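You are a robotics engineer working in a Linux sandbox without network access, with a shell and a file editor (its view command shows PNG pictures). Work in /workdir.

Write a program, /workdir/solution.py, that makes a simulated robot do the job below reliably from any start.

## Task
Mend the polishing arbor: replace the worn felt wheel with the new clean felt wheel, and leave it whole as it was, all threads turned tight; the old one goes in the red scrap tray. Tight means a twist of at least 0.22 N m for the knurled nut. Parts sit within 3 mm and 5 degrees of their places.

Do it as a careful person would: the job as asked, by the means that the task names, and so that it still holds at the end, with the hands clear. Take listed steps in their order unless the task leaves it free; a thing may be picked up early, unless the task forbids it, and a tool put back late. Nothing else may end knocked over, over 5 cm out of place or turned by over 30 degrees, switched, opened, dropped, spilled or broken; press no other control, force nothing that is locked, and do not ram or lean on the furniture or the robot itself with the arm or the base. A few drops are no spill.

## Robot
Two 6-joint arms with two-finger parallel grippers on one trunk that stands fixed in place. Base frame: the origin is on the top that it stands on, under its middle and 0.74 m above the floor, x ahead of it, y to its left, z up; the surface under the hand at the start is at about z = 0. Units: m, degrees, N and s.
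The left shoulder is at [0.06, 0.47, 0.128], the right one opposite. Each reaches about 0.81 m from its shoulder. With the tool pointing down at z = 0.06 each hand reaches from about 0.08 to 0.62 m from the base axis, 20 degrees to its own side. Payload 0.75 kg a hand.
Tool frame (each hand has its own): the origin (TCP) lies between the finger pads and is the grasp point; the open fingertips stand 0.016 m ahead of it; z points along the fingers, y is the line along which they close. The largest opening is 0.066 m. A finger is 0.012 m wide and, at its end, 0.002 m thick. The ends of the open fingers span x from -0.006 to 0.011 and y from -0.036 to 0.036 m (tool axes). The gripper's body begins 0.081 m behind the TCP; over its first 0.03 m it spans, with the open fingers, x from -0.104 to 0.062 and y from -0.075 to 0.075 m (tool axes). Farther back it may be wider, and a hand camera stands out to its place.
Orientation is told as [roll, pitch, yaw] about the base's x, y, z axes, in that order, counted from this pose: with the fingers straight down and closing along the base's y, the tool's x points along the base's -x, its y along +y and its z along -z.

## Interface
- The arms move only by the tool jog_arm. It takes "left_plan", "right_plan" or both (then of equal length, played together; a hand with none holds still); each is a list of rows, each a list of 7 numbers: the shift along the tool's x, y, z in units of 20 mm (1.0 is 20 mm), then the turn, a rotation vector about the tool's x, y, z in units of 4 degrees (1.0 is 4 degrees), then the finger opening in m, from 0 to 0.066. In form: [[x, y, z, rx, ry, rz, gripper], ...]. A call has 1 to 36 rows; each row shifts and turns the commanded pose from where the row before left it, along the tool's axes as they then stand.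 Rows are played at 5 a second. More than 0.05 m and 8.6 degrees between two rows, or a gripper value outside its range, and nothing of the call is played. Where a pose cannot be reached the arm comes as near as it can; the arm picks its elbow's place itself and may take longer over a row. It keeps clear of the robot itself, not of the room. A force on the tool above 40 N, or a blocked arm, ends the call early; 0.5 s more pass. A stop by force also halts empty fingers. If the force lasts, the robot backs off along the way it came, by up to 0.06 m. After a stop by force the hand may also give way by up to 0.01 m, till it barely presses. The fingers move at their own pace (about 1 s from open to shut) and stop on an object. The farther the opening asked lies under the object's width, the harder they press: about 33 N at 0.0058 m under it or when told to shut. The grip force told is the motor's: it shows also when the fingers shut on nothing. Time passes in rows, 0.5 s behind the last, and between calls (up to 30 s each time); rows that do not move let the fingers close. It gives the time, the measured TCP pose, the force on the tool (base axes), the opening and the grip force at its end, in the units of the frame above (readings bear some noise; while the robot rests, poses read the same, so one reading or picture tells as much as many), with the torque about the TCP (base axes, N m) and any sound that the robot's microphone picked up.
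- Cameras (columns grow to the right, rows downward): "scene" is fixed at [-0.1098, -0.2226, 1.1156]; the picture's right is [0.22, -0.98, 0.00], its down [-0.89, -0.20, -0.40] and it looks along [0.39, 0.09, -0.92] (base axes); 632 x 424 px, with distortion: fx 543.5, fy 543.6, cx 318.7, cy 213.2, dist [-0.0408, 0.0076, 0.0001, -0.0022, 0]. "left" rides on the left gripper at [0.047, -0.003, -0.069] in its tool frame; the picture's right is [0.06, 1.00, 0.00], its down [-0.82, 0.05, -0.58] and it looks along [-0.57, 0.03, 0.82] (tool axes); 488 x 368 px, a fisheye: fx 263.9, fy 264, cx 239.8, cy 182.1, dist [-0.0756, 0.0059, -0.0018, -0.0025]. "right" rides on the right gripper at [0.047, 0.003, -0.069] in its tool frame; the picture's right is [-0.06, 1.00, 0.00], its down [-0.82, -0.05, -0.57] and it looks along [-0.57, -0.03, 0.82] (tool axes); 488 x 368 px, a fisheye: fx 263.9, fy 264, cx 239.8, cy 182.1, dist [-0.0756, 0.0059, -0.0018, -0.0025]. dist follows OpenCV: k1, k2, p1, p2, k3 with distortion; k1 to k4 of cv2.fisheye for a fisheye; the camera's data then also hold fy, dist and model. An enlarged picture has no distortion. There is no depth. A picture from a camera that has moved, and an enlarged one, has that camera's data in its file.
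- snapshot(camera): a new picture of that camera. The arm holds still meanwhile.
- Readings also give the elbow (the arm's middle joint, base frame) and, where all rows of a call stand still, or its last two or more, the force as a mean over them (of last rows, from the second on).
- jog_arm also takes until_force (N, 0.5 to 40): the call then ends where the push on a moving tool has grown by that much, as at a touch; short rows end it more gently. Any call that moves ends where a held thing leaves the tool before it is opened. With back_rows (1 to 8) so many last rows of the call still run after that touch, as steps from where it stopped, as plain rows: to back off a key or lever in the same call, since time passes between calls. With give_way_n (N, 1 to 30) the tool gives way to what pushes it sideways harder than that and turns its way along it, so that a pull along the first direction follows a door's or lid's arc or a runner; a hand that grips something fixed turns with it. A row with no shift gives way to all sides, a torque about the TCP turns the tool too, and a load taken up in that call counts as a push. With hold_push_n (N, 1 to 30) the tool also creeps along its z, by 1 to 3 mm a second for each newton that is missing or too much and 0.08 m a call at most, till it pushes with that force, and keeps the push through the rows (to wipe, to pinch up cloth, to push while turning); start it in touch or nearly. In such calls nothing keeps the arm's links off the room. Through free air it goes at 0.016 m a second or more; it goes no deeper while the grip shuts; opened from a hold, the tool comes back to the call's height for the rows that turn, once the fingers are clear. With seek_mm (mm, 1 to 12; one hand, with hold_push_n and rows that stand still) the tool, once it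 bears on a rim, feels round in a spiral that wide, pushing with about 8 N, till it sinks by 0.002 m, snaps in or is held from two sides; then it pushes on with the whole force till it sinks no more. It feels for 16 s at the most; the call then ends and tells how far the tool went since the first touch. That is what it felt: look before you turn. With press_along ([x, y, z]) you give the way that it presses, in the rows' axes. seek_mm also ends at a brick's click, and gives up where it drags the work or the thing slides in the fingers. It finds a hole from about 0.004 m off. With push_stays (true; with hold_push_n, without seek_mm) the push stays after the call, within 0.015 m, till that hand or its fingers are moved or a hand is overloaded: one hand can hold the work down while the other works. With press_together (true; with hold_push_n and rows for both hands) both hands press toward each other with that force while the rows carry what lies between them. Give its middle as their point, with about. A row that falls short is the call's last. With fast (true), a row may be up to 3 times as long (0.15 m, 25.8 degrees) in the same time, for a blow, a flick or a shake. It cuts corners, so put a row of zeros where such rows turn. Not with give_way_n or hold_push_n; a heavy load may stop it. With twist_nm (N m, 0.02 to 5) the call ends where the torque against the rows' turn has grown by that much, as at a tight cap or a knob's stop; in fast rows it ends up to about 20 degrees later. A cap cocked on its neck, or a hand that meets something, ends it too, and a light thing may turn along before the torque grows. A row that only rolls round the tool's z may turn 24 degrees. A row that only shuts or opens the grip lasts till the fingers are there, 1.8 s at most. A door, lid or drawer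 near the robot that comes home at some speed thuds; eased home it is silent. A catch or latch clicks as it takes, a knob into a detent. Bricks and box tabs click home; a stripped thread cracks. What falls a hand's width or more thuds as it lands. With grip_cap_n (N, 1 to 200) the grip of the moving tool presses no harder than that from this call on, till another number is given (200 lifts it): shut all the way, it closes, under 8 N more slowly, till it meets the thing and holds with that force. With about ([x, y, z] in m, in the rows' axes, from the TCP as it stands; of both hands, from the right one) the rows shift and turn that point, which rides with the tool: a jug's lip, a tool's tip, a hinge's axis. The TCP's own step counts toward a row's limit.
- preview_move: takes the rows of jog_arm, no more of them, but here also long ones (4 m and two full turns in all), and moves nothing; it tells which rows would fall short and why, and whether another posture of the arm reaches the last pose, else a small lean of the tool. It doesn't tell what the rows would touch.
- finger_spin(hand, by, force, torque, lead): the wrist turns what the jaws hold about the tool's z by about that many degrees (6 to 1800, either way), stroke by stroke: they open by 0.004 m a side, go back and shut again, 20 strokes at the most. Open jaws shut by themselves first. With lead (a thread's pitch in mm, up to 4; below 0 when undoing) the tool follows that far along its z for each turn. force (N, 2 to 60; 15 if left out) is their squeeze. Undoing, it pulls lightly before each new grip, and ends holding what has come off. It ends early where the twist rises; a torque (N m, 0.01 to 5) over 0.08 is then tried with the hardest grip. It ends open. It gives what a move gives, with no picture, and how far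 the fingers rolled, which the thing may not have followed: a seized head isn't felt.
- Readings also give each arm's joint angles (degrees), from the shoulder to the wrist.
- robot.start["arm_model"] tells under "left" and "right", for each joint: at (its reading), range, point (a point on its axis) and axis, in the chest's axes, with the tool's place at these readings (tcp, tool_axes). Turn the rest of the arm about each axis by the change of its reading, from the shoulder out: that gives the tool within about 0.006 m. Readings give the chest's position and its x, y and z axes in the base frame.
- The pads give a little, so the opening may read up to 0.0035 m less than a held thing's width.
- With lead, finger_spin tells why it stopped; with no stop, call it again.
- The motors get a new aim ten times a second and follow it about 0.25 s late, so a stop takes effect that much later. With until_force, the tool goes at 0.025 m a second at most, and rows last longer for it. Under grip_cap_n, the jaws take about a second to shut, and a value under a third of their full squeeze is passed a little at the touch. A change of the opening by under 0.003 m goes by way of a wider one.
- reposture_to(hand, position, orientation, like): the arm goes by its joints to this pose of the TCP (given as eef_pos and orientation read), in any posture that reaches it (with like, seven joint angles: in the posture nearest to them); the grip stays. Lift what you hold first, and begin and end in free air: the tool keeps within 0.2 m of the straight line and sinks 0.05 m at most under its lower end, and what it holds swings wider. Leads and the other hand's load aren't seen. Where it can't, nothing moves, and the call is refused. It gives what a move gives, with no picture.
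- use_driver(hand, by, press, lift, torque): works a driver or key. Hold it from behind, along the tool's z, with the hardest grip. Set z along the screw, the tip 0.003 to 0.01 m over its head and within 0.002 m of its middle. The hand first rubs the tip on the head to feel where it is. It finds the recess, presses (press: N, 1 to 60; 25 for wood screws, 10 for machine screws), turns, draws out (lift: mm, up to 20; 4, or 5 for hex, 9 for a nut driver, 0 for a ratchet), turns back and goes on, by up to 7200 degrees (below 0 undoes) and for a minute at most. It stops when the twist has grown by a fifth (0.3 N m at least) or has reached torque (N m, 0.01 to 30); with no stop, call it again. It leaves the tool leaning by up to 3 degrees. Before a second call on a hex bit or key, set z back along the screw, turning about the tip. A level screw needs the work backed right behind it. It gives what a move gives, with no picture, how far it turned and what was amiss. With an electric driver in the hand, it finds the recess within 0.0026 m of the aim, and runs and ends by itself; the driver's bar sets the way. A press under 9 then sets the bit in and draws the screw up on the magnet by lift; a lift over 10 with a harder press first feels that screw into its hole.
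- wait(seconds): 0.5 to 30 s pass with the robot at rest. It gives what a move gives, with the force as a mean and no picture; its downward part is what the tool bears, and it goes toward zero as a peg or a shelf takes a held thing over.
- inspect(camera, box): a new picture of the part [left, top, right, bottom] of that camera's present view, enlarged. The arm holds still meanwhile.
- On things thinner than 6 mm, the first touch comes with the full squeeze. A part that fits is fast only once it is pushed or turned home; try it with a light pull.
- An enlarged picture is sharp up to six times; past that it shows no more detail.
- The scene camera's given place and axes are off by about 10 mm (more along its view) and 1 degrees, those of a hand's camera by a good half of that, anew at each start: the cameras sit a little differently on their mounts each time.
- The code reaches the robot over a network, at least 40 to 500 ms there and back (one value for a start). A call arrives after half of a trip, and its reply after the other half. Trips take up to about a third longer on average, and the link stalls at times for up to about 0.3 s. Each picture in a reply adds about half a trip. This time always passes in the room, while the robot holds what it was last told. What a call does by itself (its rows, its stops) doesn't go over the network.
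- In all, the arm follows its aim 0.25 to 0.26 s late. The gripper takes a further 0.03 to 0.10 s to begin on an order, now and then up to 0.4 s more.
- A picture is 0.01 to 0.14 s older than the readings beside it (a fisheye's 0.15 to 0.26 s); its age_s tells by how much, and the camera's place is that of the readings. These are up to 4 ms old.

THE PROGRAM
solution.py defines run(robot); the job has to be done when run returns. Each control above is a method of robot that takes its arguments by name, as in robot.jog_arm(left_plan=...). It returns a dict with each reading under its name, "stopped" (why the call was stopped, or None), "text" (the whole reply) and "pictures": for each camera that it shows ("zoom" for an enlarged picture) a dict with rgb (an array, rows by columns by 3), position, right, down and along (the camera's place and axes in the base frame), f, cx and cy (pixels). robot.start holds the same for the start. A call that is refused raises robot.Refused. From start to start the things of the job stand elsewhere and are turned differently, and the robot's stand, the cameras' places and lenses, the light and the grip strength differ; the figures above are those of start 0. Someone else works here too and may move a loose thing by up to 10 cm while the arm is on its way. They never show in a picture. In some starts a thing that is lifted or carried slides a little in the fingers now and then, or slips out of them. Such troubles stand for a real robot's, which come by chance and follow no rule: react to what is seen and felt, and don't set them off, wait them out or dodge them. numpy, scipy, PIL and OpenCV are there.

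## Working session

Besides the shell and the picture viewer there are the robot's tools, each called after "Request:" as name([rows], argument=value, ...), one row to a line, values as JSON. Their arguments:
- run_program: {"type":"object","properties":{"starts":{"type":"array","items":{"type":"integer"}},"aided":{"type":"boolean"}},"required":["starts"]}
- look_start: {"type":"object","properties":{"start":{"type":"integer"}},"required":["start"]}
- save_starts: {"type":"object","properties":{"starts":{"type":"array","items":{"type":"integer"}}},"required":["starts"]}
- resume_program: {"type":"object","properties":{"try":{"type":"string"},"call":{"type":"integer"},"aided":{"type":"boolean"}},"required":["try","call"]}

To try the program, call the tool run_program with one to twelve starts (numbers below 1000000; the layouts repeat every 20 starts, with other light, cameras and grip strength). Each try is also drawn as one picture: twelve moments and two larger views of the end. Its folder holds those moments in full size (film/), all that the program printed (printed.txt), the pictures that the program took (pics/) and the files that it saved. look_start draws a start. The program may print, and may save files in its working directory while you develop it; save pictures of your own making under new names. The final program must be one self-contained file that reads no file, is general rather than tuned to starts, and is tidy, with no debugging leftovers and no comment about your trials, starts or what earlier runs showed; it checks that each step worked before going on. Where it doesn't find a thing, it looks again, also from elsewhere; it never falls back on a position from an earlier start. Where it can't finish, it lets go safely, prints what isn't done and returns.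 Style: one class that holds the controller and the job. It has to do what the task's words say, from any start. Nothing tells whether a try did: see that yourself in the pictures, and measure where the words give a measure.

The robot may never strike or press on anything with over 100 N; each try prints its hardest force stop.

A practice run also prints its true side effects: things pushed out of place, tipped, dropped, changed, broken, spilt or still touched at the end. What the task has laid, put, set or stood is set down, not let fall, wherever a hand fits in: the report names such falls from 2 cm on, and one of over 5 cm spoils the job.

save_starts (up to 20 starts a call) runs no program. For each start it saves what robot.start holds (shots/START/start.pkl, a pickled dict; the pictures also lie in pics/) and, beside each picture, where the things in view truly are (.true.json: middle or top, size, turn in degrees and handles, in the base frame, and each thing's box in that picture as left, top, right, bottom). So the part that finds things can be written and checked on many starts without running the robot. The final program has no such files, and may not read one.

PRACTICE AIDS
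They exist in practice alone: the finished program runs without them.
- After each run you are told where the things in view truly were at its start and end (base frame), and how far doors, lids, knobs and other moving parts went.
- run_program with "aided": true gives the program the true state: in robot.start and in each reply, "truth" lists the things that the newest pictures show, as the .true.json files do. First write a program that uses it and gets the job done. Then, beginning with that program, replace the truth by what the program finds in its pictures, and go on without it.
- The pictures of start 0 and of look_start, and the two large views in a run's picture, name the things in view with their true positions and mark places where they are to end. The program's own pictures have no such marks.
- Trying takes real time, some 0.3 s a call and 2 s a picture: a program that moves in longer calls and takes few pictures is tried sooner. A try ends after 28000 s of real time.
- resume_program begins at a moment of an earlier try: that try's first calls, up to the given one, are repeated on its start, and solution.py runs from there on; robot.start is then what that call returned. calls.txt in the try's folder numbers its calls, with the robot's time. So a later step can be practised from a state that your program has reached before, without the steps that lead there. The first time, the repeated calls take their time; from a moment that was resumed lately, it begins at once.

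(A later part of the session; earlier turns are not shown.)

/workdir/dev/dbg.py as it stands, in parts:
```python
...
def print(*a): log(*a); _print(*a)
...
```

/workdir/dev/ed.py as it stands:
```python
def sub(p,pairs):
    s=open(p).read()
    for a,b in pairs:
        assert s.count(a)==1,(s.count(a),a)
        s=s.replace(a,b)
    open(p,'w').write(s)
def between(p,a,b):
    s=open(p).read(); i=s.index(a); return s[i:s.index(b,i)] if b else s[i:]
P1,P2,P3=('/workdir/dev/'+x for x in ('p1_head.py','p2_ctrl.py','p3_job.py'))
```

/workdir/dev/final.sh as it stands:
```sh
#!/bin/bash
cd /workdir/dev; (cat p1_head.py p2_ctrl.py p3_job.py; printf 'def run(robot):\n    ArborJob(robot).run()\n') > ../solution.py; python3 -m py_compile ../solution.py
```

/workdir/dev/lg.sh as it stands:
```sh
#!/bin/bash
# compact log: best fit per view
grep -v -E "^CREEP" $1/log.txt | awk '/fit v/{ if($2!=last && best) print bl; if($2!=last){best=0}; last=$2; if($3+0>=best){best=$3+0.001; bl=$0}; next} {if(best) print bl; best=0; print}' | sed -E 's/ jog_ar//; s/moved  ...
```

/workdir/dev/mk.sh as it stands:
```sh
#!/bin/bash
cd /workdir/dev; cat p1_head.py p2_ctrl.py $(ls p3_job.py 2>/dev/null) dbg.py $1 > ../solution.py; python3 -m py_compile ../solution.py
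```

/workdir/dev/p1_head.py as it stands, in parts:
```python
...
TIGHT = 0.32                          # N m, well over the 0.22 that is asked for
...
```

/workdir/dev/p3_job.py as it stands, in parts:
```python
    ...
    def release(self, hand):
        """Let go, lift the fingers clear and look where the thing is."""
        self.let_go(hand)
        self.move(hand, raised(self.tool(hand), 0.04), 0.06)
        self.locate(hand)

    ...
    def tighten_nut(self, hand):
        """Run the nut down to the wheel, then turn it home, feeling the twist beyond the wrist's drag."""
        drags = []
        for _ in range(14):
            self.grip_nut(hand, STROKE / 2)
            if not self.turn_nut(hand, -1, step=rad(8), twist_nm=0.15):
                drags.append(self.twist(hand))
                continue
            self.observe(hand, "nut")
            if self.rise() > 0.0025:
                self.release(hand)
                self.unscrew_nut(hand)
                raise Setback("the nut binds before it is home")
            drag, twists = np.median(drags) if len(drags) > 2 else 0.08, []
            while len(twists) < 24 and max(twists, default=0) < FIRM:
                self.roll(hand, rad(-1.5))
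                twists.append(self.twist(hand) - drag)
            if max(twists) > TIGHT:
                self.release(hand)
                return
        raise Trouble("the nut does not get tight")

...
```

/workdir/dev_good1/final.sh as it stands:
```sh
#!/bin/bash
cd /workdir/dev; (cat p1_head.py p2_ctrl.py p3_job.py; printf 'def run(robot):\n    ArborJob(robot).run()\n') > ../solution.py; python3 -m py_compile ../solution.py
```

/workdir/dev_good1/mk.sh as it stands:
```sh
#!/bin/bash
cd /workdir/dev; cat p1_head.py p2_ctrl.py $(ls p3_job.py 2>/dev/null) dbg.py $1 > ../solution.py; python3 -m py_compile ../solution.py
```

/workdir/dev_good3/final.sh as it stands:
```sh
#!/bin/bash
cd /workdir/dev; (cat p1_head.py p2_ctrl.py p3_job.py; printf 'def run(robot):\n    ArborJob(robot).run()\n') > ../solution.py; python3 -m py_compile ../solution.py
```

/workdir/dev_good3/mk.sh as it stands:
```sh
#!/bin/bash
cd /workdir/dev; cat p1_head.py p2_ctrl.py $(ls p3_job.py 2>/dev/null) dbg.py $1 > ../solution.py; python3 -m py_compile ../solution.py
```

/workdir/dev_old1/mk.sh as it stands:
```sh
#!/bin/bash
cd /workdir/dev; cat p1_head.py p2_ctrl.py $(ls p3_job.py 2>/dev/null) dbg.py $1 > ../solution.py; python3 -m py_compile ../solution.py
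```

View /workdir/runs/071_start506/film.png

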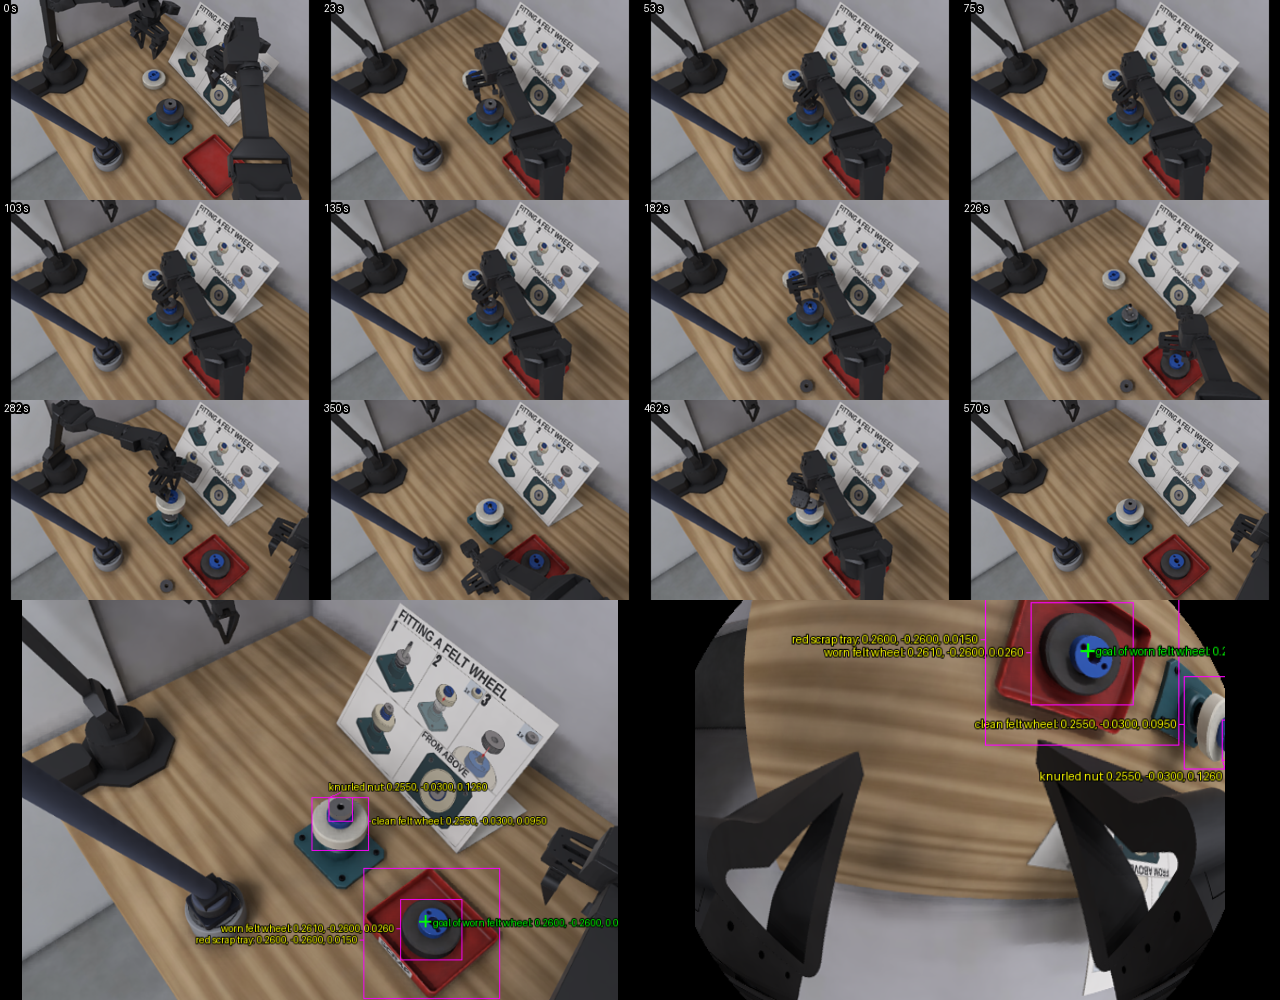

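```bash
cd /workdir; cp solution.py final_071.py; ls runs/071_start506; tail -30 runs/071_start506/calls.txt | cut -c1-260
```

```text
calls.txt
film
film.png
pics
printed.txt
solution.py
325 527.2 s wait
326 527.5 s inspect
327 528.9 s jog_arm
328 529.9 s jog_arm
329 530.9 s jog_arm
330 532.7 s jog_arm
331 541.4 s jog_arm
332 542.6 s wait
333 543.0 s inspect
334 544.3 s jog_arm
335 545.4 s jog_arm
336 546.4 s jog_arm
337 547.4 s jog_arm
338 548.4 s jog_arm
339 549.4 s jog_arm
340 550.4 s jog_arm
341 551.4 s jog_arm
342 552.5 s jog_arm
343 553.5 s jog_arm
344 554.5 s jog_arm
345 555.5 s jog_arm
346 556.5 s jog_arm
347 557.6 s jog_arm
348 558.6 s jog_arm
349 560.4 s jog_arm
350 562.2 s jog_arm
351 563.5 s wait
352 563.9 s inspect
353 565.4 s jog_arm
354 570.2 s jog_arm
```

```bash
cd /workdir; cat > solution.py <<'EOF'
import numpy as np
def run(robot):
    def show(tag, r):
        print(tag, "yaw %.1f" % r["right_orientation"][2], "torque z %.3f" % r["right_wrist_torque"][2], "gap %.4f" % r["right_finger_gap"], r["stopped"])
    show("start", robot.start)
    for k in range(40):
        show("back %d" % k, robot.jog_arm(right_plan=[[0, 0, 0, 0, 0, -1.5 / 4, 0]]))
EOF
```

```text
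(no output)
```

Request:
resume_program(try="071_start506", call=347)

```text
start 506: the program ran to its end; ended at 599 s after 40 calls; force stops 0; side effects: felt nut is still touched; picture: runs/072_start506/film.png
truly, at the start (base frame, m): clean felt wheel middle [0.35, 0.181, 0.022], turned 0.0 degrees; knurled nut middle [0.255, -0.03, 0.126], turned -90.0 degrees; worn felt wheel middle [0.255, -0.03, 0.095], turned -90.0 degrees; felt scrap top [0.26, -0.26, 0.004], turned -93.0 degrees; red scrap tray middle [0.26, -0.26, 0.015], turned -93.0 degrees; leaflet middle [0.542, 0.009, 0.133], turned -98.0 degrees
truly, at the end (base frame, m): clean felt wheel middle [0.255, -0.03, 0.095], turned -90.0 degrees; knurled nut middle [0.255, -0.03, 0.126], turned -49.0 degrees; worn felt wheel middle [0.261, -0.26, 0.026], turned -111.0 degrees; felt scrap top [0.26, -0.26, 0.004], turned -93.0 degrees; red scrap tray middle [0.26, -0.26, 0.015], turned -93.0 degrees; leaflet middle [0.542, 0.009, 0.133], turned -98.0 degrees
start yaw -85.6 torque z 0.600 gap 0.0399 None
back 0 yaw -85.7 torque z 0.410 gap 0.0399 None
back 1 yaw -85.6 torque z 0.180 gap 0.0399 None
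back 2 yaw -85.6 torque z -0.050 gap 0.0399 None
back 3 yaw -85.4 torque z -0.320 gap 0.0399 None
back 4 yaw -84.7 torque z -0.410 gap 0.0399 None
back 5 yaw -83.6 torque z -0.420 gap 0.0399 None
back 6 yaw -82.0 torque z -0.430 gap 0.0399 None
back 7 yaw -80.4 torque z -0.470 gap 0.0399 None
back 8 yaw -79.4 torque z -0.450 gap 0.0399 None
back 9 yaw -77.7 torque z -0.430 gap 0.0399 None
back 10 yaw -76.0 torque z -0.420 gap 0.0399 None
back 11 yaw -74.5 torque z -0.400 gap 0.0399 None
back 12 yaw -72.7 torque z -0.390 gap 0.0399 None
back 13 yaw -71.1 torque z -0.370 gap 0.0399 None
back 14 yaw -69.0 torque z -0.320 gap 0.0399 None
back 15 yaw -67.9 torque z -0.320 gap 0.0399 None
back 16 yaw -65.7 torque z -0.250 gap 0.0399 None
back 17 yaw -64.7 torque z -0.270 gap 0.0399 None
back 18 yaw -62.6 torque z -0.190 gap 0.0399 None
back 19 yaw -60.6 torque z -0.180 gap 0.0399 None
back 20 yaw -59.1 torque z -0.110 gap 0.0399 None
back 21 yaw -57.4 torque z -0.040 gap 0.0399 None
back 22 yaw -55.8 torque z -0.050 gap 0.0399 None
back 23 yaw -54.3 torque z -0.050 gap 0.0399 None
back 24 yaw -52.8 torque z -0.040 gap 0.0399 None
back 25 yaw -51.2 torque z -0.040 gap 0.0399 None
back 26 yaw -49.9 torque z -0.060 gap 0.0399 None
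back 27 yaw -48.2 torque z -0.050 gap 0.0399 None
back 28 yaw -46.4 torque z -0.080 gap 0.0399 None
back 29 yaw -45.0 torque z -0.080 gap 0.0399 None
back 30 yaw -43.7 torque z -0.040 gap 0.0399 None
back 31 yaw -42.3 torque z -0.050 gap 0.0399 None
back 32 yaw -40.7 torque z -0.070 gap 0.0399 None
back 33 yaw -39.1 torque z -0.060 gap 0.0399 None
back 34 yaw -37.3 torque z -0.050 gap 0.0399 None
back 35 yaw -36.2 torque z -0.070 gap 0.0399 None
back 36 yaw -34.5 torque z -0.090 gap 0.0399 None
back 37 yaw -32.9 torque z -0.050 gap 0.0399 None
back 38 yaw -31.8 torque z -0.090 gap 0.0399 None
back 39 yaw -29.9 torque z -0.040 gap 0.0399 None
```

```bash
cd /workdir/dev; python3 - <<'EOF'
from ed import *
sub(P3,[('''            if max(twists) > TIGHT:
                self.release(hand)
''','''            if max(twists) > TIGHT:
                print(f"The nut is turned home with a twist of {max(twists):.2f} N m.")
                self.release(hand)
''')])
EOF
./final.sh; cd ..; diff solution.py final_071.py; rm -rf runs/071_*/pics; df -h . | tail -1
```

```text
1331d1330
<                 print(f"The nut is turned home with a twist of {max(twists):.2f} N m.")
/dev/vda        252G   15G   67G  19% /
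```

Request:
run_program(starts=[512,513,514,515,516,517,518,519,520,521,522,523])

```text
start 512: the program ran to its end; ended at 486 s after 344 calls; force stops 0; side effects: none; picture: runs/073_start512/film.png
truly, at the start (base frame, m): clean felt wheel middle [0.337, 0.184, 0.022], turned -48.0 degrees; knurled nut middle [0.305, 0.02, 0.126], turned -90.0 degrees; worn felt wheel middle [0.305, 0.02, 0.095], turned -90.0 degrees; felt scrap top [0.31, -0.21, 0.004], turned -93.0 degrees; red scrap tray middle [0.31, -0.21, 0.015], turned -93.0 degrees; leaflet middle [0.592, 0.074, 0.133], turned -88.0 degrees
truly, at the end (base frame, m): clean felt wheel middle [0.305, 0.02, 0.095], turned -91.0 degrees; knurled nut middle [0.305, 0.02, 0.126], turned 139.0 degrees; worn felt wheel middle [0.31, -0.205, 0.026], turned -105.0 degrees; felt scrap top [0.311, -0.209, 0.004], turned -93.0 degrees; red scrap tray middle [0.311, -0.209, 0.015], turned -93.0 degrees
The nut is turned home with a twist of 0.48 N m.
Done: the clean wheel is on, its nut is tight, and the worn wheel is in the tray.

start 513: the program ran to its end; ended at 500 s after 348 calls; force stops 0; side effects: none; picture: runs/073_start513/film.png
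truly, at the start (base frame, m): clean felt wheel middle [0.309, 0.22, 0.022], turned -146.0 degrees; knurled nut middle [0.305, 0.07, 0.126], turned -90.0 degrees; worn felt wheel middle [0.305, 0.07, 0.095], turned -90.0 degrees; felt scrap top [0.31, -0.16, 0.004], turned -93.0 degrees; red scrap tray middle [0.31, -0.16, 0.015], turned -93.0 degrees; leaflet middle [0.554, 0.171, 0.133], turned -82.0 degrees
truly, at the end (base frame, m): clean felt wheel middle [0.305, 0.07, 0.095], turned 89.0 degrees; knurled nut middle [0.305, 0.07, 0.126], turned 131.0 degrees; worn felt wheel middle [0.311, -0.156, 0.026], turned -103.0 degrees; felt scrap top [0.311, -0.159, 0.004], turned -93.0 degrees; red scrap tray middle [0.311, -0.159, 0.015], turned -93.0 degrees; leaflet middle [0.554, 0.171, 0.133], turned -82.0 degrees
The nut is turned home with a twist of 0.50 N m.
Done: the clean wheel is on, its nut is tight, and the worn wheel is in the tray.

start 514: the program ran to its end; ended at 568 s after 330 calls; force stops 0; side effects: none; picture: runs/073_start514/film.png
truly, at the start (base frame, m): clean felt wheel middle [0.345, 0.169, 0.022], turned -164.0 degrees; knurled nut middle [0.305, 0.02, 0.126], turned -90.0 degrees; worn felt wheel middle [0.305, 0.02, 0.095], turned -90.0 degrees; felt scrap top [0.31, -0.21, 0.004], turned -93.0 degrees; red scrap tray middle [0.31, -0.21, 0.015], turned -93.0 degrees; leaflet middle [0.591, 0.0, 0.133], turned -94.0 degrees
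truly, at the end (base frame, m): clean felt wheel middle [0.305, 0.02, 0.095], turned -90.0 degrees; knurled nut middle [0.305, 0.02, 0.126], turned 131.0 degrees; worn felt wheel middle [0.314, -0.21, 0.026], turned -107.0 degrees; felt scrap top [0.311, -0.208, 0.004], turned -93.0 degrees; red scrap tray middle [0.311, -0.208, 0.015], turned -93.0 degrees
The nut is turned home with a twist of 0.50 N m.
Done: the clean wheel is on, its nut is tight, and the worn wheel is in the tray.

start 515: the program ran to its end; ended at 514 s after 374 calls; force stops 0; side effects: none; picture: runs/073_start515/film.png
truly, at the start (base frame, m): clean felt wheel middle [0.106, 0.134, 0.022], turned -170.0 degrees; knurled nut middle [0.205, -0.03, 0.126], turned -90.0 degrees; worn felt wheel middle [0.205, -0.03, 0.095], turned -90.0 degrees; felt scrap top [0.21, -0.26, 0.004], turned -93.0 degrees; red scrap tray middle [0.21, -0.26, 0.015], turned -93.0 degrees; leaflet middle [0.482, 0.013, 0.133], turned -99.0 degrees
truly, at the end (base frame, m): clean felt wheel middle [0.205, -0.03, 0.095], turned -90.0 degrees; knurled nut middle [0.205, -0.03, 0.126], turned 153.0 degrees; worn felt wheel middle [0.211, -0.259, 0.026], turned -109.0 degrees; felt scrap top [0.21, -0.26, 0.004], turned -93.0 degrees; red scrap tray middle [0.21, -0.26, 0.015], turned -93.0 degrees
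The nut is turned home with a twist of 0.56 N m.
Done: the clean wheel is on, its nut is tight, and the worn wheel is in the tray.

start 516: the program ran to its end; ended at 546 s after 332 calls; force stops 0; side effects: none; picture: runs/073_start516/film.png
truly, at the start (base frame, m): clean felt wheel middle [0.396, 0.079, 0.022], turned 167.0 degrees; knurled nut middle [0.305, -0.03, 0.126], turned -90.0 degrees; worn felt wheel middle [0.305, -0.03, 0.095], turned -90.0 degrees; felt scrap top [0.31, -0.26, 0.004], turned -93.0 degrees; red scrap tray middle [0.31, -0.26, 0.015], turned -93.0 degrees; leaflet middle [0.595, -0.131, 0.133], turned -93.0 degrees
truly, at the end (base frame, m): clean felt wheel middle [0.305, -0.03, 0.095], turned -91.0 degrees; knurled nut middle [0.305, -0.03, 0.126], turned 141.0 degrees; worn felt wheel middle [0.311, -0.259, 0.026], turned -110.0 degrees; felt scrap top [0.311, -0.26, 0.004], turned -93.0 degrees; red scrap tray middle [0.311, -0.26, 0.015], turned -93.0 degrees; leaflet middle [0.595, -0.131, 0.133], turned -93.0 degrees
The nut is turned home with a twist of 0.53 N m.
Done: the clean wheel is on, its nut is tight, and the worn wheel is in the tray.

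start 517: the program ran to its end; ended at 635 s after 417 calls; force stops 1, the hardest at 40 N; side effects: none; picture: runs/073_start517/film.png
truly, at the start (base frame, m): clean felt wheel middle [0.174, 0.263, 0.022], turned 39.0 degrees; knurled nut middle [0.255, 0.02, 0.126], turned -90.0 degrees; worn felt wheel middle [0.255, 0.02, 0.095], turned -90.0 degrees; felt scrap top [0.26, -0.21, 0.004], turned -93.0 degrees; red scrap tray middle [0.26, -0.21, 0.015], turned -93.0 degrees; leaflet middle [0.558, -0.056, 0.133], turned -100.0 degrees
truly, at the end (base frame, m): clean felt wheel middle [0.255, 0.02, 0.095], turned 90.0 degrees; knurled nut middle [0.255, 0.02, 0.126], turned 4.0 degrees; worn felt wheel middle [0.26, -0.205, 0.026], turned -100.0 degrees; felt scrap top [0.261, -0.209, 0.004], turned -93.0 degrees; red scrap tray middle [0.261, -0.209, 0.015], turned -93.0 degrees
Setback: the nut slipped out of the fingers.
Setback: the nut slipped out of the fingers.
The nut is turned home with a twist of 0.48 N m.
Done: the clean wheel is on, its nut is tight, and the worn wheel is in the tray.

start 518: the program ran to its end; ended at 625 s after 356 calls; force stops 0; side effects: none; picture: runs/073_start518/film.png
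truly, at the start (base frame, m): clean felt wheel middle [0.188, 0.249, 0.022], turned 4.0 degrees; knurled nut middle [0.255, 0.02, 0.126], turned -90.0 degrees; worn felt wheel middle [0.255, 0.02, 0.095], turned -90.0 degrees; felt scrap top [0.26, -0.21, 0.004], turned -93.0 degrees; red scrap tray middle [0.26, -0.21, 0.015], turned -93.0 degrees; leaflet middle [0.539, 0.118, 0.133], turned -83.0 degrees
truly, at the end (base frame, m): clean felt wheel middle [0.255, 0.02, 0.095], turned -89.0 degrees; knurled nut middle [0.255, 0.02, 0.126], turned 136.0 degrees; worn felt wheel middle [0.262, -0.209, 0.026], turned -106.0 degrees; felt scrap top [0.261, -0.209, 0.004], turned -93.0 degrees; red scrap tray middle [0.261, -0.209, 0.015], turned -93.0 degrees; leaflet middle [0.539, 0.118, 0.133], turned -83.0 degrees
The nut is turned home with a twist of 0.51 N m.
Done: the clean wheel is on, its nut is tight, and the worn wheel is in the tray.

start 519: the program ran to its end; ended at 472 s after 356 calls; force stops 0; side effects: none; picture: runs/073_start519/film.png
truly, at the start (base frame, m): clean felt wheel middle [0.161, 0.236, 0.022], turned 43.0 degrees; knurled nut middle [0.205, 0.02, 0.126], turned -90.0 degrees; worn felt wheel middle [0.205, 0.02, 0.095], turned -90.0 degrees; felt scrap top [0.21, -0.21, 0.004], turned -93.0 degrees; leaflet middle [0.458, 0.117, 0.133], turned -78.0 degrees; red scrap tray middle [0.21, -0.21, 0.015], turned -93.0 degrees
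truly, at the end (base frame, m): clean felt wheel middle [0.205, 0.02, 0.095], turned 89.0 degrees; knurled nut middle [0.205, 0.02, 0.126], turned 150.0 degrees; worn felt wheel middle [0.211, -0.208, 0.026], turned -102.0 degrees; felt scrap top [0.21, -0.21, 0.004], turned -93.0 degrees; red scrap tray middle [0.21, -0.21, 0.015], turned -93.0 degrees; leaflet middle [0.458, 0.117, 0.133], turned -78.0 degrees
The nut is turned home with a twist of 0.51 N m.
Done: the clean wheel is on, its nut is tight, and the worn wheel is in the tray.

start 520: the program ran to its end; ended at 520 s after 349 calls; force stops 0; side effects: none; picture: runs/073_start520/film.png
truly, at the start (base frame, m): clean felt wheel middle [0.128, 0.16, 0.022], turned -9.0 degrees; knurled nut middle [0.305, 0.12, 0.126], turned -90.0 degrees; worn felt wheel middle [0.305, 0.12, 0.095], turned -90.0 degrees; felt scrap top [0.31, -0.11, 0.004], turned -93.0 degrees; leaflet middle [0.537, 0.221, 0.133], turned -86.0 degrees
truly, at the end (base frame, m): clean felt wheel middle [0.305, 0.12, 0.095], turned 91.0 degrees; knurled nut middle [0.305, 0.12, 0.126], turned 139.0 degrees; worn felt wheel middle [0.311, -0.113, 0.026], turned -102.0 degrees; felt scrap top [0.31, -0.111, 0.004], turned -93.0 degrees; leaflet middle [0.537, 0.221, 0.133], turned -86.0 degrees; red scrap tray middle [0.31, -0.111, 0.015], turned -93.0 degrees
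Setback: the nut slipped out of the fingers.
The nut is turned home with a twist of 0.48 N m.
Done: the clean wheel is on, its nut is tight, and the worn wheel is in the tray.

start 521: the program ran to its end; ended at 499 s after 381 calls; force stops 0; side effects: none; picture: runs/073_start521/film.png
truly, at the start (base frame, m): clean felt wheel middle [0.343, 0.282, 0.022], turned 26.0 degrees; knurled nut middle [0.255, 0.07, 0.126], turned -90.0 degrees; worn felt wheel middle [0.255, 0.07, 0.095], turned -90.0 degrees; felt scrap top [0.26, -0.16, 0.004], turned -93.0 degrees; red scrap tray middle [0.26, -0.16, 0.015], turned -93.0 degrees; leaflet middle [0.549, 0.107, 0.133], turned -89.0 degrees
truly, at the end (base frame, m): clean felt wheel middle [0.255, 0.07, 0.095], turned -90.0 degrees; knurled nut middle [0.255, 0.07, 0.126], turned 139.0 degrees; worn felt wheel middle [0.262, -0.158, 0.026], turned -103.0 degrees; felt scrap top [0.261, -0.158, 0.004], turned -93.0 degrees; red scrap tray middle [0.261, -0.158, 0.015], turned -93.0 degrees; leaflet middle [0.549, 0.107, 0.133], turned -89.0 degrees
Setback: the clean wheel has to be taken another way.
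Setback: the clean wheel slipped out of the fingers.
The nut is turned home with a twist of 0.54 N m.
Done: the clean wheel is on, its nut is tight, and the worn wheel is in the tray.

start 522: the program ran to its end; ended at 492 s after 335 calls; force stops 0; side effects: none; picture: runs/073_start522/film.png
truly, at the start (base frame, m): clean felt wheel middle [0.218, 0.199, 0.022], turned -32.0 degrees; knurled nut middle [0.305, -0.03, 0.126], turned -90.0 degrees; worn felt wheel middle [0.305, -0.03, 0.095], turned -90.0 degrees; felt scrap top [0.31, -0.26, 0.004], turned -93.0 degrees; red scrap tray middle [0.31, -0.26, 0.015], turned -93.0 degrees; leaflet middle [0.578, -0.105, 0.133], turned -83.0 degrees
truly, at the end (base frame, m): clean felt wheel middle [0.305, -0.03, 0.095], turned -92.0 degrees; knurled nut middle [0.305, -0.03, 0.126], turned 144.0 degrees; worn felt wheel middle [0.311, -0.256, 0.026], turned -111.0 degrees; felt scrap top [0.311, -0.259, 0.004], turned -93.0 degrees; red scrap tray middle [0.311, -0.259, 0.015], turned -93.0 degrees; leaflet middle [0.578, -0.105, 0.133], turned -83.0 degrees
Setback: the nut slipped out of the fingers.
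The nut is turned home with a twist of 0.53 N m.
Done: the clean wheel is on, its nut is tight, and the worn wheel is in the tray.

start 523: the program ran to its end; ended at 493 s after 368 calls; force stops 0; side effects: none; picture: runs/073_start523/film.png
truly, at the start (base frame, m): clean felt wheel middle [0.392, 0.153, 0.022], turned -141.0 degrees; knurled nut middle [0.305, 0.02, 0.126], turned -90.0 degrees; worn felt wheel middle [0.305, 0.02, 0.095], turned -90.0 degrees; felt scrap top [0.31, -0.21, 0.004], turned -93.0 degrees; red scrap tray middle [0.31, -0.21, 0.015], turned -93.0 degrees; leaflet middle [0.603, -0.027, 0.133], turned -91.0 degrees
truly, at the end (base frame, m): clean felt wheel middle [0.305, 0.02, 0.095], turned -91.0 degrees; knurled nut middle [0.305, 0.02, 0.126], turned 140.0 degrees; worn felt wheel middle [0.312, -0.207, 0.026], turned -106.0 degrees; felt scrap top [0.312, -0.208, 0.004], turned -93.0 degrees; red scrap tray middle [0.312, -0.208, 0.015], turned -93.0 degrees
The nut is turned home with a twist of 0.47 N m.
Done: the clean wheel is on, its nut is tight, and the worn wheel is in the tray.
```

```bash
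cd /workdir; cp solution.py final_073.py; grep -v -E "(jog_arm|wait|inspect)$" runs/073_start517/calls.txt | head; sed -n 30,110p runs/073_start517/calls.txt | awk '{printf "%s:%s:%s  ", $1,$2,$4} END {print ""}'; ls runs/073_start517/pics | head -50 | tr '\n' ' '; cat dev/dbg.py; cat dev/e10.py; cat dev/lg.sh
```

```text
30:42.5:jog_arm  31:44.3:jog_arm  32:47.9:jog_arm  33:49.4:jog_arm  34:53.0:jog_arm  35:54.3:wait  36:54.5:inspect  37:55.9:jog_arm  38:57.6:jog_arm  39:61.3:jog_arm  40:63.2:jog_arm  41:66.9:jog_arm  42:68.2:wait  43:68.5:inspect  44:69.9:jog_arm  45:71.7:jog_arm  46:75.3:jog_arm  47:77.3:jog_arm  48:80.9:jog_arm  49:82.2:wait  50:82.4:inspect  51:84.1:jog_arm  52:85.7:jog_arm  53:89.2:jog_arm  54:91.2:jog_arm  55:94.8:jog_arm  56:96.1:wait  57:96.4:inspect  58:97.7:jog_arm  59:98.7:jog_arm  60:99.6:jog_arm  61:101.4:jog_arm  62:105.0:jog_arm  63:107.5:jog_arm  64:111.0:jog_arm  65:112.3:wait  66:112.5:inspect  67:113.9:jog_arm  68:114.8:jog_arm  69:116.4:jog_arm  70:120.0:jog_arm  71:121.0:jog_arm  72:121.9:jog_arm  73:123.9:jog_arm  74:127.5:jog_arm  75:128.8:wait  76:129.0:inspect  77:130.4:jog_arm  78:131.3:jog_arm  79:133.1:jog_arm  80:136.7:jog_arm  81:137.7:jog_arm  82:138.7:jog_arm  83:140.7:jog_arm  84:144.2:jog_arm  85:145.5:wait  86:145.8:inspect  87:147.1:jog_arm  88:148.2:jog_arm  89:149.2:jog_arm  90:151.2:jog_arm  91:154.9:jog_arm  92:155.8:jog_arm  93:157.2:jog_arm  94:158.4:jog_arm  95:159.3:jog_arm  96:162.0:jog_arm  97:163.8:jog_arm  98:165.1:wait  99:165.3:inspect  100:171.9:jog_arm  101:172.9:jog_arm  102:174.1:wait  103:174.4:inspect  104:175.9:jog_arm  105:177.1:wait  106:177.4:inspect  107:179.5:jog_arm  108:181.6:jog_arm  109:182.9:wait  110:183.2:inspect  
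000_left.json 000_left.png 000_right.json 000_right.png 000_scene.json 000_scene.png 005_zoom.json 005_zoom.png 006_zoom.json 006_zoom.png 007_zoom.json 007_zoom.png 008_zoom.json 008_zoom.png 009_zoom.json 009_zoom.png 010_zoom.json 010_zoom.png 011_zoom.json 011_zoom.png 012_zoom.json 012_zoom.png 014_zoom.json 014_zoom.png 018_zoom.json 018_zoom.png 025_zoom.json 025_zoom.png 028_zoom.json 028_zoom.png 033_zoom.json 033_zoom.png 045_zoom.json 045_zoom.png 054_zoom.json 054_zoom.png 063_zoom.json 063_zoom.png 072_zoom.json 072_zoom.png 083_zoom.json 083_zoom.png 096_zoom.json 096_zoom.png 108_zoom.json 108_zoom.png 123_zoom.json 123_zoom.png 128_zoom.json 128_zoom.png 
import pickle, os, sys, types
_m=types.ModuleType('arb'); sys.modules['arb']=_m
for _c in (Thing,Outline): _c.__module__='arb'; setattr(_m,_c.__name__,_c)
np.set_printoptions(precision=4,suppress=True,linewidth=170)
_LOG=[]
def log(*a):
    with open('log.txt','a') as f: _print(*a,file=f)
def say(*a): log(*a); print(*a)
_fit=fit; _N=[0]; _LAST={}
def draw(view,shape,T,col=(0,255,0)):
    if not hasattr(view,'dbg'): view.dbg=np.ascontiguousarray(np.clip(view.image,0,255).astype(np.uint8)[...,::-1])
    for part in shape:
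        if part.weight:
            for u in project(view,apply(T,trace(view,part,T)[0]))[::2]:
                if 0<=u[0]<view.dbg.shape[1]-1 and 0<=u[1]<view.dbg.shape[0]-1: view.dbg[int(u[1]+.5),int(u[0]+.5)]=col
    cv2.imwrite(f'v{view.n:03d}_{view.name}.png',view.dbg)
def fit(view,shape,guess,*a,**k):
    r=_fit(view,shape,guess,*a,**k)
    with open('fits.pkl','ab') as f: pickle.dump((view.n,[p._replace(points=p.points.astype(np.float32)) for p in shape],guess,a,k,r.pose,r.score),f)
    draw(view,shape,r.pose,(0,255,0) if r.score>.6 else (0,0,255))
    log(f'   fit v{view.n}',f'{r.score:.2f}',' '.join(f'{k}:{v:.2f}' for k,v in r.scores.items() if v),'fill %.2f'%r.fill,'moved',fmt(difference(r.pose,guess)))
    return r
def fmt(d): return 'mm %5.1f %5.1f %5.1f deg %5.1f %5.1f %5.1f'%(*(d[:3]*1e3),*np.degrees(d[3:]))
class Spy:
    def __init__(s,r): s._r=r; s.start=r.start; s.Refused=r.Refused; s.n=0; s.job=None
    def __getattr__(s,k):
        f=getattr(s._r,k)
        def g(**a):
            r=f(**a); s.n+=1
            if k not in ('inspect','wait'):
                h=a.get('hand') or ('left' if 'left_plan' in a else 'right')
                o={x:y for x,y in a.items() if 'plan' not in x and x!='hand'}
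                extra=[l for l in r['text'].split('\n') if not l.startswith(('time','left_','right_','chest','left joints','right joints','truth'))and not(l.startswith('stops so far'))]
                if h+'_eef_pos' in r and (s.job is None or extra or o or len(a.get(h+'_plan',[]))!=1): log(f"#{s.n} {r['time']:.0f}s {k[:6]} {h[0]} {len(a.get(h+'_plan',[]))}",o or '',np.array(r[h+'_eef_pos'])*1e3,r[h+'_orientation'],'F',r[h+'_contact_force'],'M',r[h+'_wrist_torque'][2],'g',r[h+'_finger_gap'],r[h+'_grip_force'],' | '.join(extra))
            return r
        return g
class Dev(ArborJob):
    def __init__(s,robot,state=None):
        spy=Spy(robot)
        if state:
            d=pickle.load(open(state,'rb')); spy.n=d.pop('_n'); s.upturned=False; s.knocks=0; s.bad_spots=[]; s.hub_down=set(); s.__dict__.update(d); s.robot=spy
            if 'gains' in d: s.woods={k:WOOD/v for k,v in d['gains'].items()}
            if not hasattr(s.bench,'glare'): s.bench.glare=np.zeros_like(s.bench.hidden)
            if 'left_eef_pos' in robot.start:
                old=s.now;s.now=robot.start
                for h in HANDS:
                    if norm(np.array(old[h+'_eef_pos'])-s.now[h+'_eef_pos'])>0.001 or abs(old[h+'_orientation'][2]-s.now[h+'_orientation'][2])>1: s.resync(h)
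        else: super().__init__(spy)
        spy.job=s
    def resync(self, hand):
        J = self.forward(hand, self.joints(hand))[1]
        self.arms[hand].command = nudged(self.reading(hand), J @ self.arms[hand].sag)
    def note(s,name,T):
        super().note(name,T)
        if T is not None: log('NOTE',name,(T[:3,3]*1e3).round(1),'tilt %.1f yaw %.1f'%(np.degrees(tilt_of(T)),np.degrees(yaw_of(T[:3,:3]))),'stack' if name in s.stack else '','UPTURNED' if name=='nut' and s.upturned else '')
    def recover(s):
        log('RECOVER'); s.save('recover%d'%s.robot.n); super().recover()
    def attempt(s,step,*a):
        log('STEP',step.__name__); super().attempt(step,*a); a or s.save(step.__name__)
    def save(s,tag):
        d={k:v for k,v in s.__dict__.items() if k!='robot'}; d['now']={k:v for k,v in s.now.items() if k!='pictures'}; d['_n']=s.robot.n
        pickle.dump(d,open(f'state_{tag}.pkl','wb')); log('== saved',tag,'at call',s.robot.n)
    def look(s,name,*a,**k):
        b=s.reading(name) if name in HANDS and not s.at_rest else None
        v=super().look(name,*a,**k); v.n=s.robot.n
        if b is not None: log('CREEP',fmt(difference(s.reading(name),b)))
        d=dict(v.__dict__); d['image']=v.image.astype(np.float16); d.pop('colours');d.pop('patches')
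        if name in HANDS: d['tool']=s.tool(name); d['gap']=s.gap(name)
        pickle.dump(d,open(f'v{v.n:03d}.pkl','wb')); draw(v,[],None)
        return v
    def check_hold(s,h):
        old=s.arms[h].held; r=super().check_hold(h); log('HOLD',r,s.arms[h].load,fmt(difference(s.arms[h].held,old)),'pos',(s.arms[h].held[:3,3]*1e3).round(1)); return r
    def lower(s,h,goal,*a,**k):
        s._low=[]; 
        try: r=super().lower(h,goal,*a,**k)
        finally: log('LOWER',s.arms[h].load,' '.join('%.1f/%.0f(%.1f,%.1f)'%((z-goal[2,3])*1e3,f,*((goal[:3,:3].T@np.r_[p-goal[:2,3],0])[:2]*1e3)) for z,f,p in s._low[-24:])); s._low=None
        return r
    def move(s,h,*a,**k):
        had=abs(s.arms[h].sag).max(); r=super().move(h,*a,**k)
        if had and not s.arms[h].sag.any(): log('RESYNC',h,'sag was %.1f'%np.degrees(had))
        if getattr(s,'_low',None) is not None: s._low.append((s.tool(h)[2,3],s.now[h+'_contact_force'][2],s.tool(h)[:2,3]))
        return r
    def twist(s,h):
        t=super().twist(h); log('TWIST %.2f roll %.0f'%(t,np.degrees(s.wrist_roll(h)))); return t
    def lifts_off(s,h):
        z=s.tool(h)[2,3]; s._low=[]; r=super().lifts_off(h); log('PULL',r,' '.join('%.1f/%.0f'%((a-z)*1e3,f) for a,f,_ in s._low)); s._low=None; return r

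def loadview(f):
    v=SimpleNamespace(**pickle.load(open(f,'rb'))); v.image=v.image.astype(np.float32); v.__dict__.setdefault('glare',np.zeros_like(v.hidden)); return prepare(v)

_print=print
def print(*a): log(*a); _print(*a)
def say(*a): print(*a)
def run(robot):
    Dev(robot).run()cat: dev/lg.sh: No such file or directory
```

View /workdir/runs/073_start517/film.png

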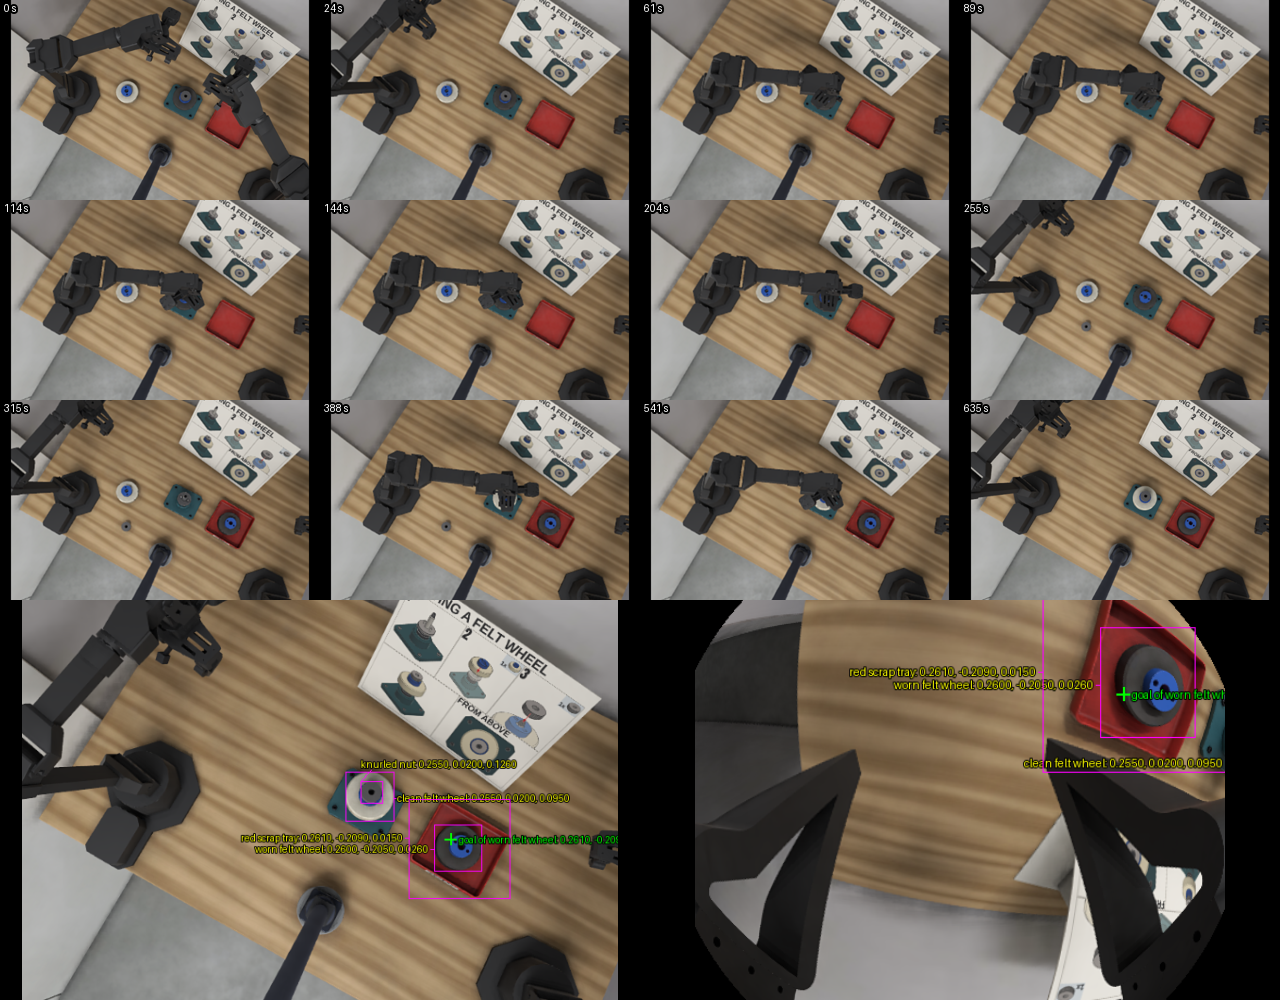

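```bash
cd /workdir; rm -rf runs/073_*/pics; dev/mk.sh e10.py; ls dev/*.sh
```

```text
dev/final.sh
dev/mk.sh
dev/off.sh
```

Request:
run_program(starts=[517,409,7100])

```text
start 517: the program ran to its end; ended at 633 s after 412 calls; force stops 0; side effects: none; picture: runs/074_start517/film.png
truly, at the start (base frame, m): clean felt wheel middle [0.174, 0.263, 0.022], turned 39.0 degrees; knurled nut middle [0.255, 0.02, 0.126], turned -90.0 degrees; worn felt wheel middle [0.255, 0.02, 0.095], turned -90.0 degrees; felt scrap top [0.26, -0.21, 0.004], turned -93.0 degrees; red scrap tray middle [0.26, -0.21, 0.015], turned -93.0 degrees; leaflet middle [0.558, -0.056, 0.133], turned -100.0 degrees
truly, at the end (base frame, m): clean felt wheel middle [0.255, 0.02, 0.095], turned 90.0 degrees; knurled nut middle [0.255, 0.02, 0.126], turned 135.0 degrees; worn felt wheel middle [0.259, -0.205, 0.026], turned -103.0 degrees; felt scrap top [0.26, -0.209, 0.004], turned -93.0 degrees; red scrap tray middle [0.26, -0.209, 0.015], turned -93.0 degrees
Setback: the nut does not sit square in the fingers.
The nut is turned home with a twist of 0.48 N m.
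Done: the clean wheel is on, its nut is tight, and the worn wheel is in the tray.

start 409: the program ran to its end; ended at 530 s after 360 calls; force stops 0; side effects: none; picture: runs/074_start409/film.png
truly, at the start (base frame, m): clean felt wheel middle [0.338, 0.172, 0.022], turned -17.0 degrees; knurled nut middle [0.305, 0.02, 0.126], turned -90.0 degrees; worn felt wheel middle [0.305, 0.02, 0.095], turned -90.0 degrees; felt scrap top [0.31, -0.21, 0.004], turned -93.0 degrees; red scrap tray middle [0.31, -0.21, 0.015], turned -93.0 degrees; leaflet middle [0.559, 0.044, 0.133], turned -87.0 degrees
truly, at the end (base frame, m): clean felt wheel middle [0.305, 0.02, 0.095], turned -92.0 degrees; knurled nut middle [0.305, 0.02, 0.126], turned 139.0 degrees; worn felt wheel middle [0.313, -0.208, 0.026], turned -107.0 degrees; felt scrap top [0.311, -0.209, 0.004], turned -93.0 degrees; red scrap tray middle [0.311, -0.209, 0.015], turned -93.0 degrees
The nut is turned home with a twist of 0.46 N m.
Done: the clean wheel is on, its nut is tight, and the worn wheel is in the tray.

start 7100: the program ran to its end; ended at 532 s after 407 calls; force stops 0; side effects: none; picture: runs/074_start7100/film.png
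truly, at the start (base frame, m): clean felt wheel middle [0.128, 0.16, 0.022], turned -9.0 degrees; knurled nut middle [0.305, 0.12, 0.126], turned -90.0 degrees; worn felt wheel middle [0.305, 0.12, 0.095], turned -90.0 degrees; felt scrap top [0.31, -0.11, 0.004], turned -93.0 degrees; leaflet middle [0.537, 0.221, 0.133], turned -86.0 degrees
truly, at the end (base frame, m): clean felt wheel middle [0.305, 0.12, 0.095], turned 91.0 degrees; knurled nut middle [0.305, 0.12, 0.126], turned 151.0 degrees; worn felt wheel middle [0.313, -0.114, 0.026], turned -103.0 degrees; felt scrap top [0.31, -0.111, 0.004], turned -93.0 degrees; leaflet middle [0.537, 0.221, 0.133], turned -86.0 degrees; red scrap tray middle [0.31, -0.111, 0.015], turned -93.0 degrees
Setback: the nut does not sit square in the fingers.
The nut is turned home with a twist of 0.49 N m.
Done: the clean wheel is on, its nut is tight, and the worn wheel is in the tray.
```

```bash
cd /workdir; for s in 517 409 7100; do echo == $s; grep -B3 "^PULL" runs/074_start$s/log.txt | grep -v -E "^(--|NOTE|TWIST)" | cut -c1-170; done; cat > solution.py <<'EOF'
def run(robot):
    print([l for l in robot.start["text"].split("\n") if not l.startswith(("left_j", "right_", "chest", "left_el"))])
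EOF
```

```text
== 517
#74 121s jog_ar l 3  [257.8  24.9 142.8] [-1.7, -1.4, 151.8] F [-1.1, 1.4, 2.7] M 0.03 g 0.0411 32.7 
#75 124s jog_ar l 14  [258.8  25.4 144. ] [1.0, -2.2, 78.8] F [1.0, -4.0, 2.4] M -0.06 g 0.0411 32.6 
PULL False 1.2/-22 1.6/6
#84 138s jog_ar l 3  [258.4  25.  145.7] [-1.4, -1.1, 151.6] F [-1.6, 4.8, 2.5] M 0.05 g 0.041 33.1 
#85 142s jog_ar l 14  [258.7  25.2 147.1] [0.7, -1.9, 78.8] F [-0.8, 4.5, -5.1] M -0.06 g 0.0412 32.8 
PULL False 1.9/-21 1.8/4
#93 154s jog_ar l 3  [258.2  24.8 146.3] [-1.3, -1.1, 151.0] F [-1.8, 2.8, -0.1] M -0.05 g 0.0406 32.9 
#94 158s jog_ar l 14  [257.1  25.5 150.8] [0.8, -2.0, 78.5] F [-3.8, 10.5, -5.0] M 0.02 g 0.0403 32.2 
PULL True 6.7/-8
#314 453s jog_ar l 36 {'twist_nm': 0.15} [257.4  25.6 145.2] [-0.5, -1.2, 152.0] F [0.0, -1.4, 7.8] M 0.08 g 0.04 32.4 
PULL False 1.9/-24 1.8/2
== 409
#70 105s jog_ar l 3  [301.4  15.9 142.9] [2.8, -0.2, 154.5] F [-2.1, 6.1, 1.7] M 0.05 g 0.041 32.8 
#71 109s jog_ar l 14  [300.7  15.7 144.3] [1.2, 2.6, 81.5] F [-5.8, 9.2, -6.7] M -0.05 g 0.041 32.4 
PULL False 0.2/-20 0.2/4
#79 120s jog_ar l 3  [300.6  16.4 145.6] [2.6, -0.1, 154.6] F [-4.0, 8.7, 0.2] M -0.01 g 0.0403 33.9 
#80 124s jog_ar l 14  [300.9  16.1 147. ] [1.0, 2.3, 81.6] F [-6.2, 10.4, -7.3] M -0.02 g 0.04 31.5 
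PULL False 0.2/-18 0.2/4
#90 137s jog_ar l 3  [299.9  16.5 146. ] [2.6, -0.3, 153.8] F [6.8, -12.1, -0.3] M -0.05 g 0.0414 32.8 
#91 141s jog_ar l 14  [298.6  17.2 152.1] [1.4, 2.4, 81.3] F [-2.2, 3.8, -4.6] M 0.01 g 0.0407 31.6 
PULL True 6.3/-4
#276 369s jog_ar l 36 {'twist_nm': 0.15} [301.   16.1 144.4] [2.9, -0.2, 154.9] F [-0.7, 1.8, 8.7] M 0.05 g 0.04 31.1 
PULL False 0.6/-21 0.6/-0
== 7100
#86 114s jog_ar l 3  [309.2 123.1 142.5] [-2.6, 0.1, 156.7] F [2.0, -3.7, -0.4] M 0.02 g 0.0412 32.5 
#87 117s jog_ar l 14  [309.4 123.3 143.9] [-0.9, -2.5, 83.8] F [0.0, 0.4, -9.7] M -0.05 g 0.0412 32.1 
PULL False 0.7/-22 0.7/2
#98 130s jog_ar l 3  [309.1 123.  145. ] [-2.6, 0.3, 156.8] F [2.8, -5.4, 3.6] M 0.0 g 0.0404 31.7 
#99 134s jog_ar l 14  [309.1 123.2 146.4] [-0.9, -2.5, 84.2] F [-0.2, -0.1, -6.1] M 0.02 g 0.0405 32.0 
PULL True 3.9/-6 7.0/-7
#330 389s jog_ar l 36 {'twist_nm': 0.15} [308.7 123.8 144.3] [-1.8, -0.1, 157.6] F [-4.6, 5.7, 6.4] M 0.08 g 0.04 31.5 
PULL False 0.8/-26 0.9/2
```

Request:
resume_program(try="073_start517", call=81)

```text
start 517: the program ran to its end; ended at 138 s after 0 calls; force stops 0; side effects: felt nut is still touched; picture: runs/075_start517/film.png
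truly, at the start (base frame, m): clean felt wheel middle [0.174, 0.263, 0.022], turned 39.0 degrees; knurled nut middle [0.255, 0.02, 0.126], turned -90.0 degrees; worn felt wheel middle [0.255, 0.02, 0.095], turned -90.0 degrees; felt scrap top [0.26, -0.21, 0.004], turned -93.0 degrees; red scrap tray middle [0.26, -0.21, 0.015], turned -93.0 degrees; leaflet middle [0.558, -0.056, 0.133], turned -100.0 degrees
truly, at the end (base frame, m): clean felt wheel middle [0.174, 0.263, 0.022], turned 39.0 degrees; knurled nut middle [0.255, 0.02, 0.135], turned 103.0 degrees; worn felt wheel middle [0.255, 0.02, 0.095], turned -90.0 degrees; felt scrap top [0.26, -0.21, 0.004], turned -93.0 degrees; red scrap tray middle [0.26, -0.21, 0.015], turned -93.0 degrees; leaflet middle [0.558, -0.056, 0.133], turned -100.0 degrees
['time: 137.7', 'left_eef_pos: [0.2593, 0.0259, 0.1483]', 'left_orientation: [0.8, -2.0, 79.1]', 'left_contact_force: [-2.4, 4.4, -21.6]', 'left_wrist_torque: [-0.29, -0.04, 0.01]', 'left_finger_gap: 0.0416', 'left_grip_force: 32.5', "left joints allow a turn about the tool's z of: [320.0, -30.0]"]
```

Request:
resume_program(try="073_start517", call=91)

```text
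start 517: the program ran to its end; ended at 155 s after 0 calls; force stops 0; side effects: felt nut is still touched; picture: runs/076_start517/film.png
truly, at the start (base frame, m): clean felt wheel middle [0.174, 0.263, 0.022], turned 39.0 degrees; knurled nut middle [0.255, 0.02, 0.126], turned -90.0 degrees; worn felt wheel middle [0.255, 0.02, 0.095], turned -90.0 degrees; felt scrap top [0.26, -0.21, 0.004], turned -93.0 degrees; red scrap tray middle [0.26, -0.21, 0.015], turned -93.0 degrees; leaflet middle [0.558, -0.056, 0.133], turned -100.0 degrees
truly, at the end (base frame, m): clean felt wheel middle [0.174, 0.263, 0.022], turned 39.0 degrees; knurled nut middle [0.254, 0.02, 0.139], turned 31.0 degrees; worn felt wheel middle [0.255, 0.02, 0.095], turned -90.0 degrees; felt scrap top [0.26, -0.21, 0.004], turned -93.0 degrees; red scrap tray middle [0.26, -0.21, 0.015], turned -93.0 degrees; leaflet middle [0.558, -0.056, 0.133], turned -100.0 degrees
['time: 154.9', 'left_eef_pos: [0.2582, 0.0245, 0.149]', 'left_orientation: [0.9, -2.1, 78.7]', 'left_contact_force: [-3.1, 5.9, -2.0]', 'left_wrist_torque: [0.1, 0.05, -0.05]', 'left_finger_gap: 0.0402', 'left_grip_force: 32.6', "left joints allow a turn about the tool's z of: [320.0, -30.0]"]
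```

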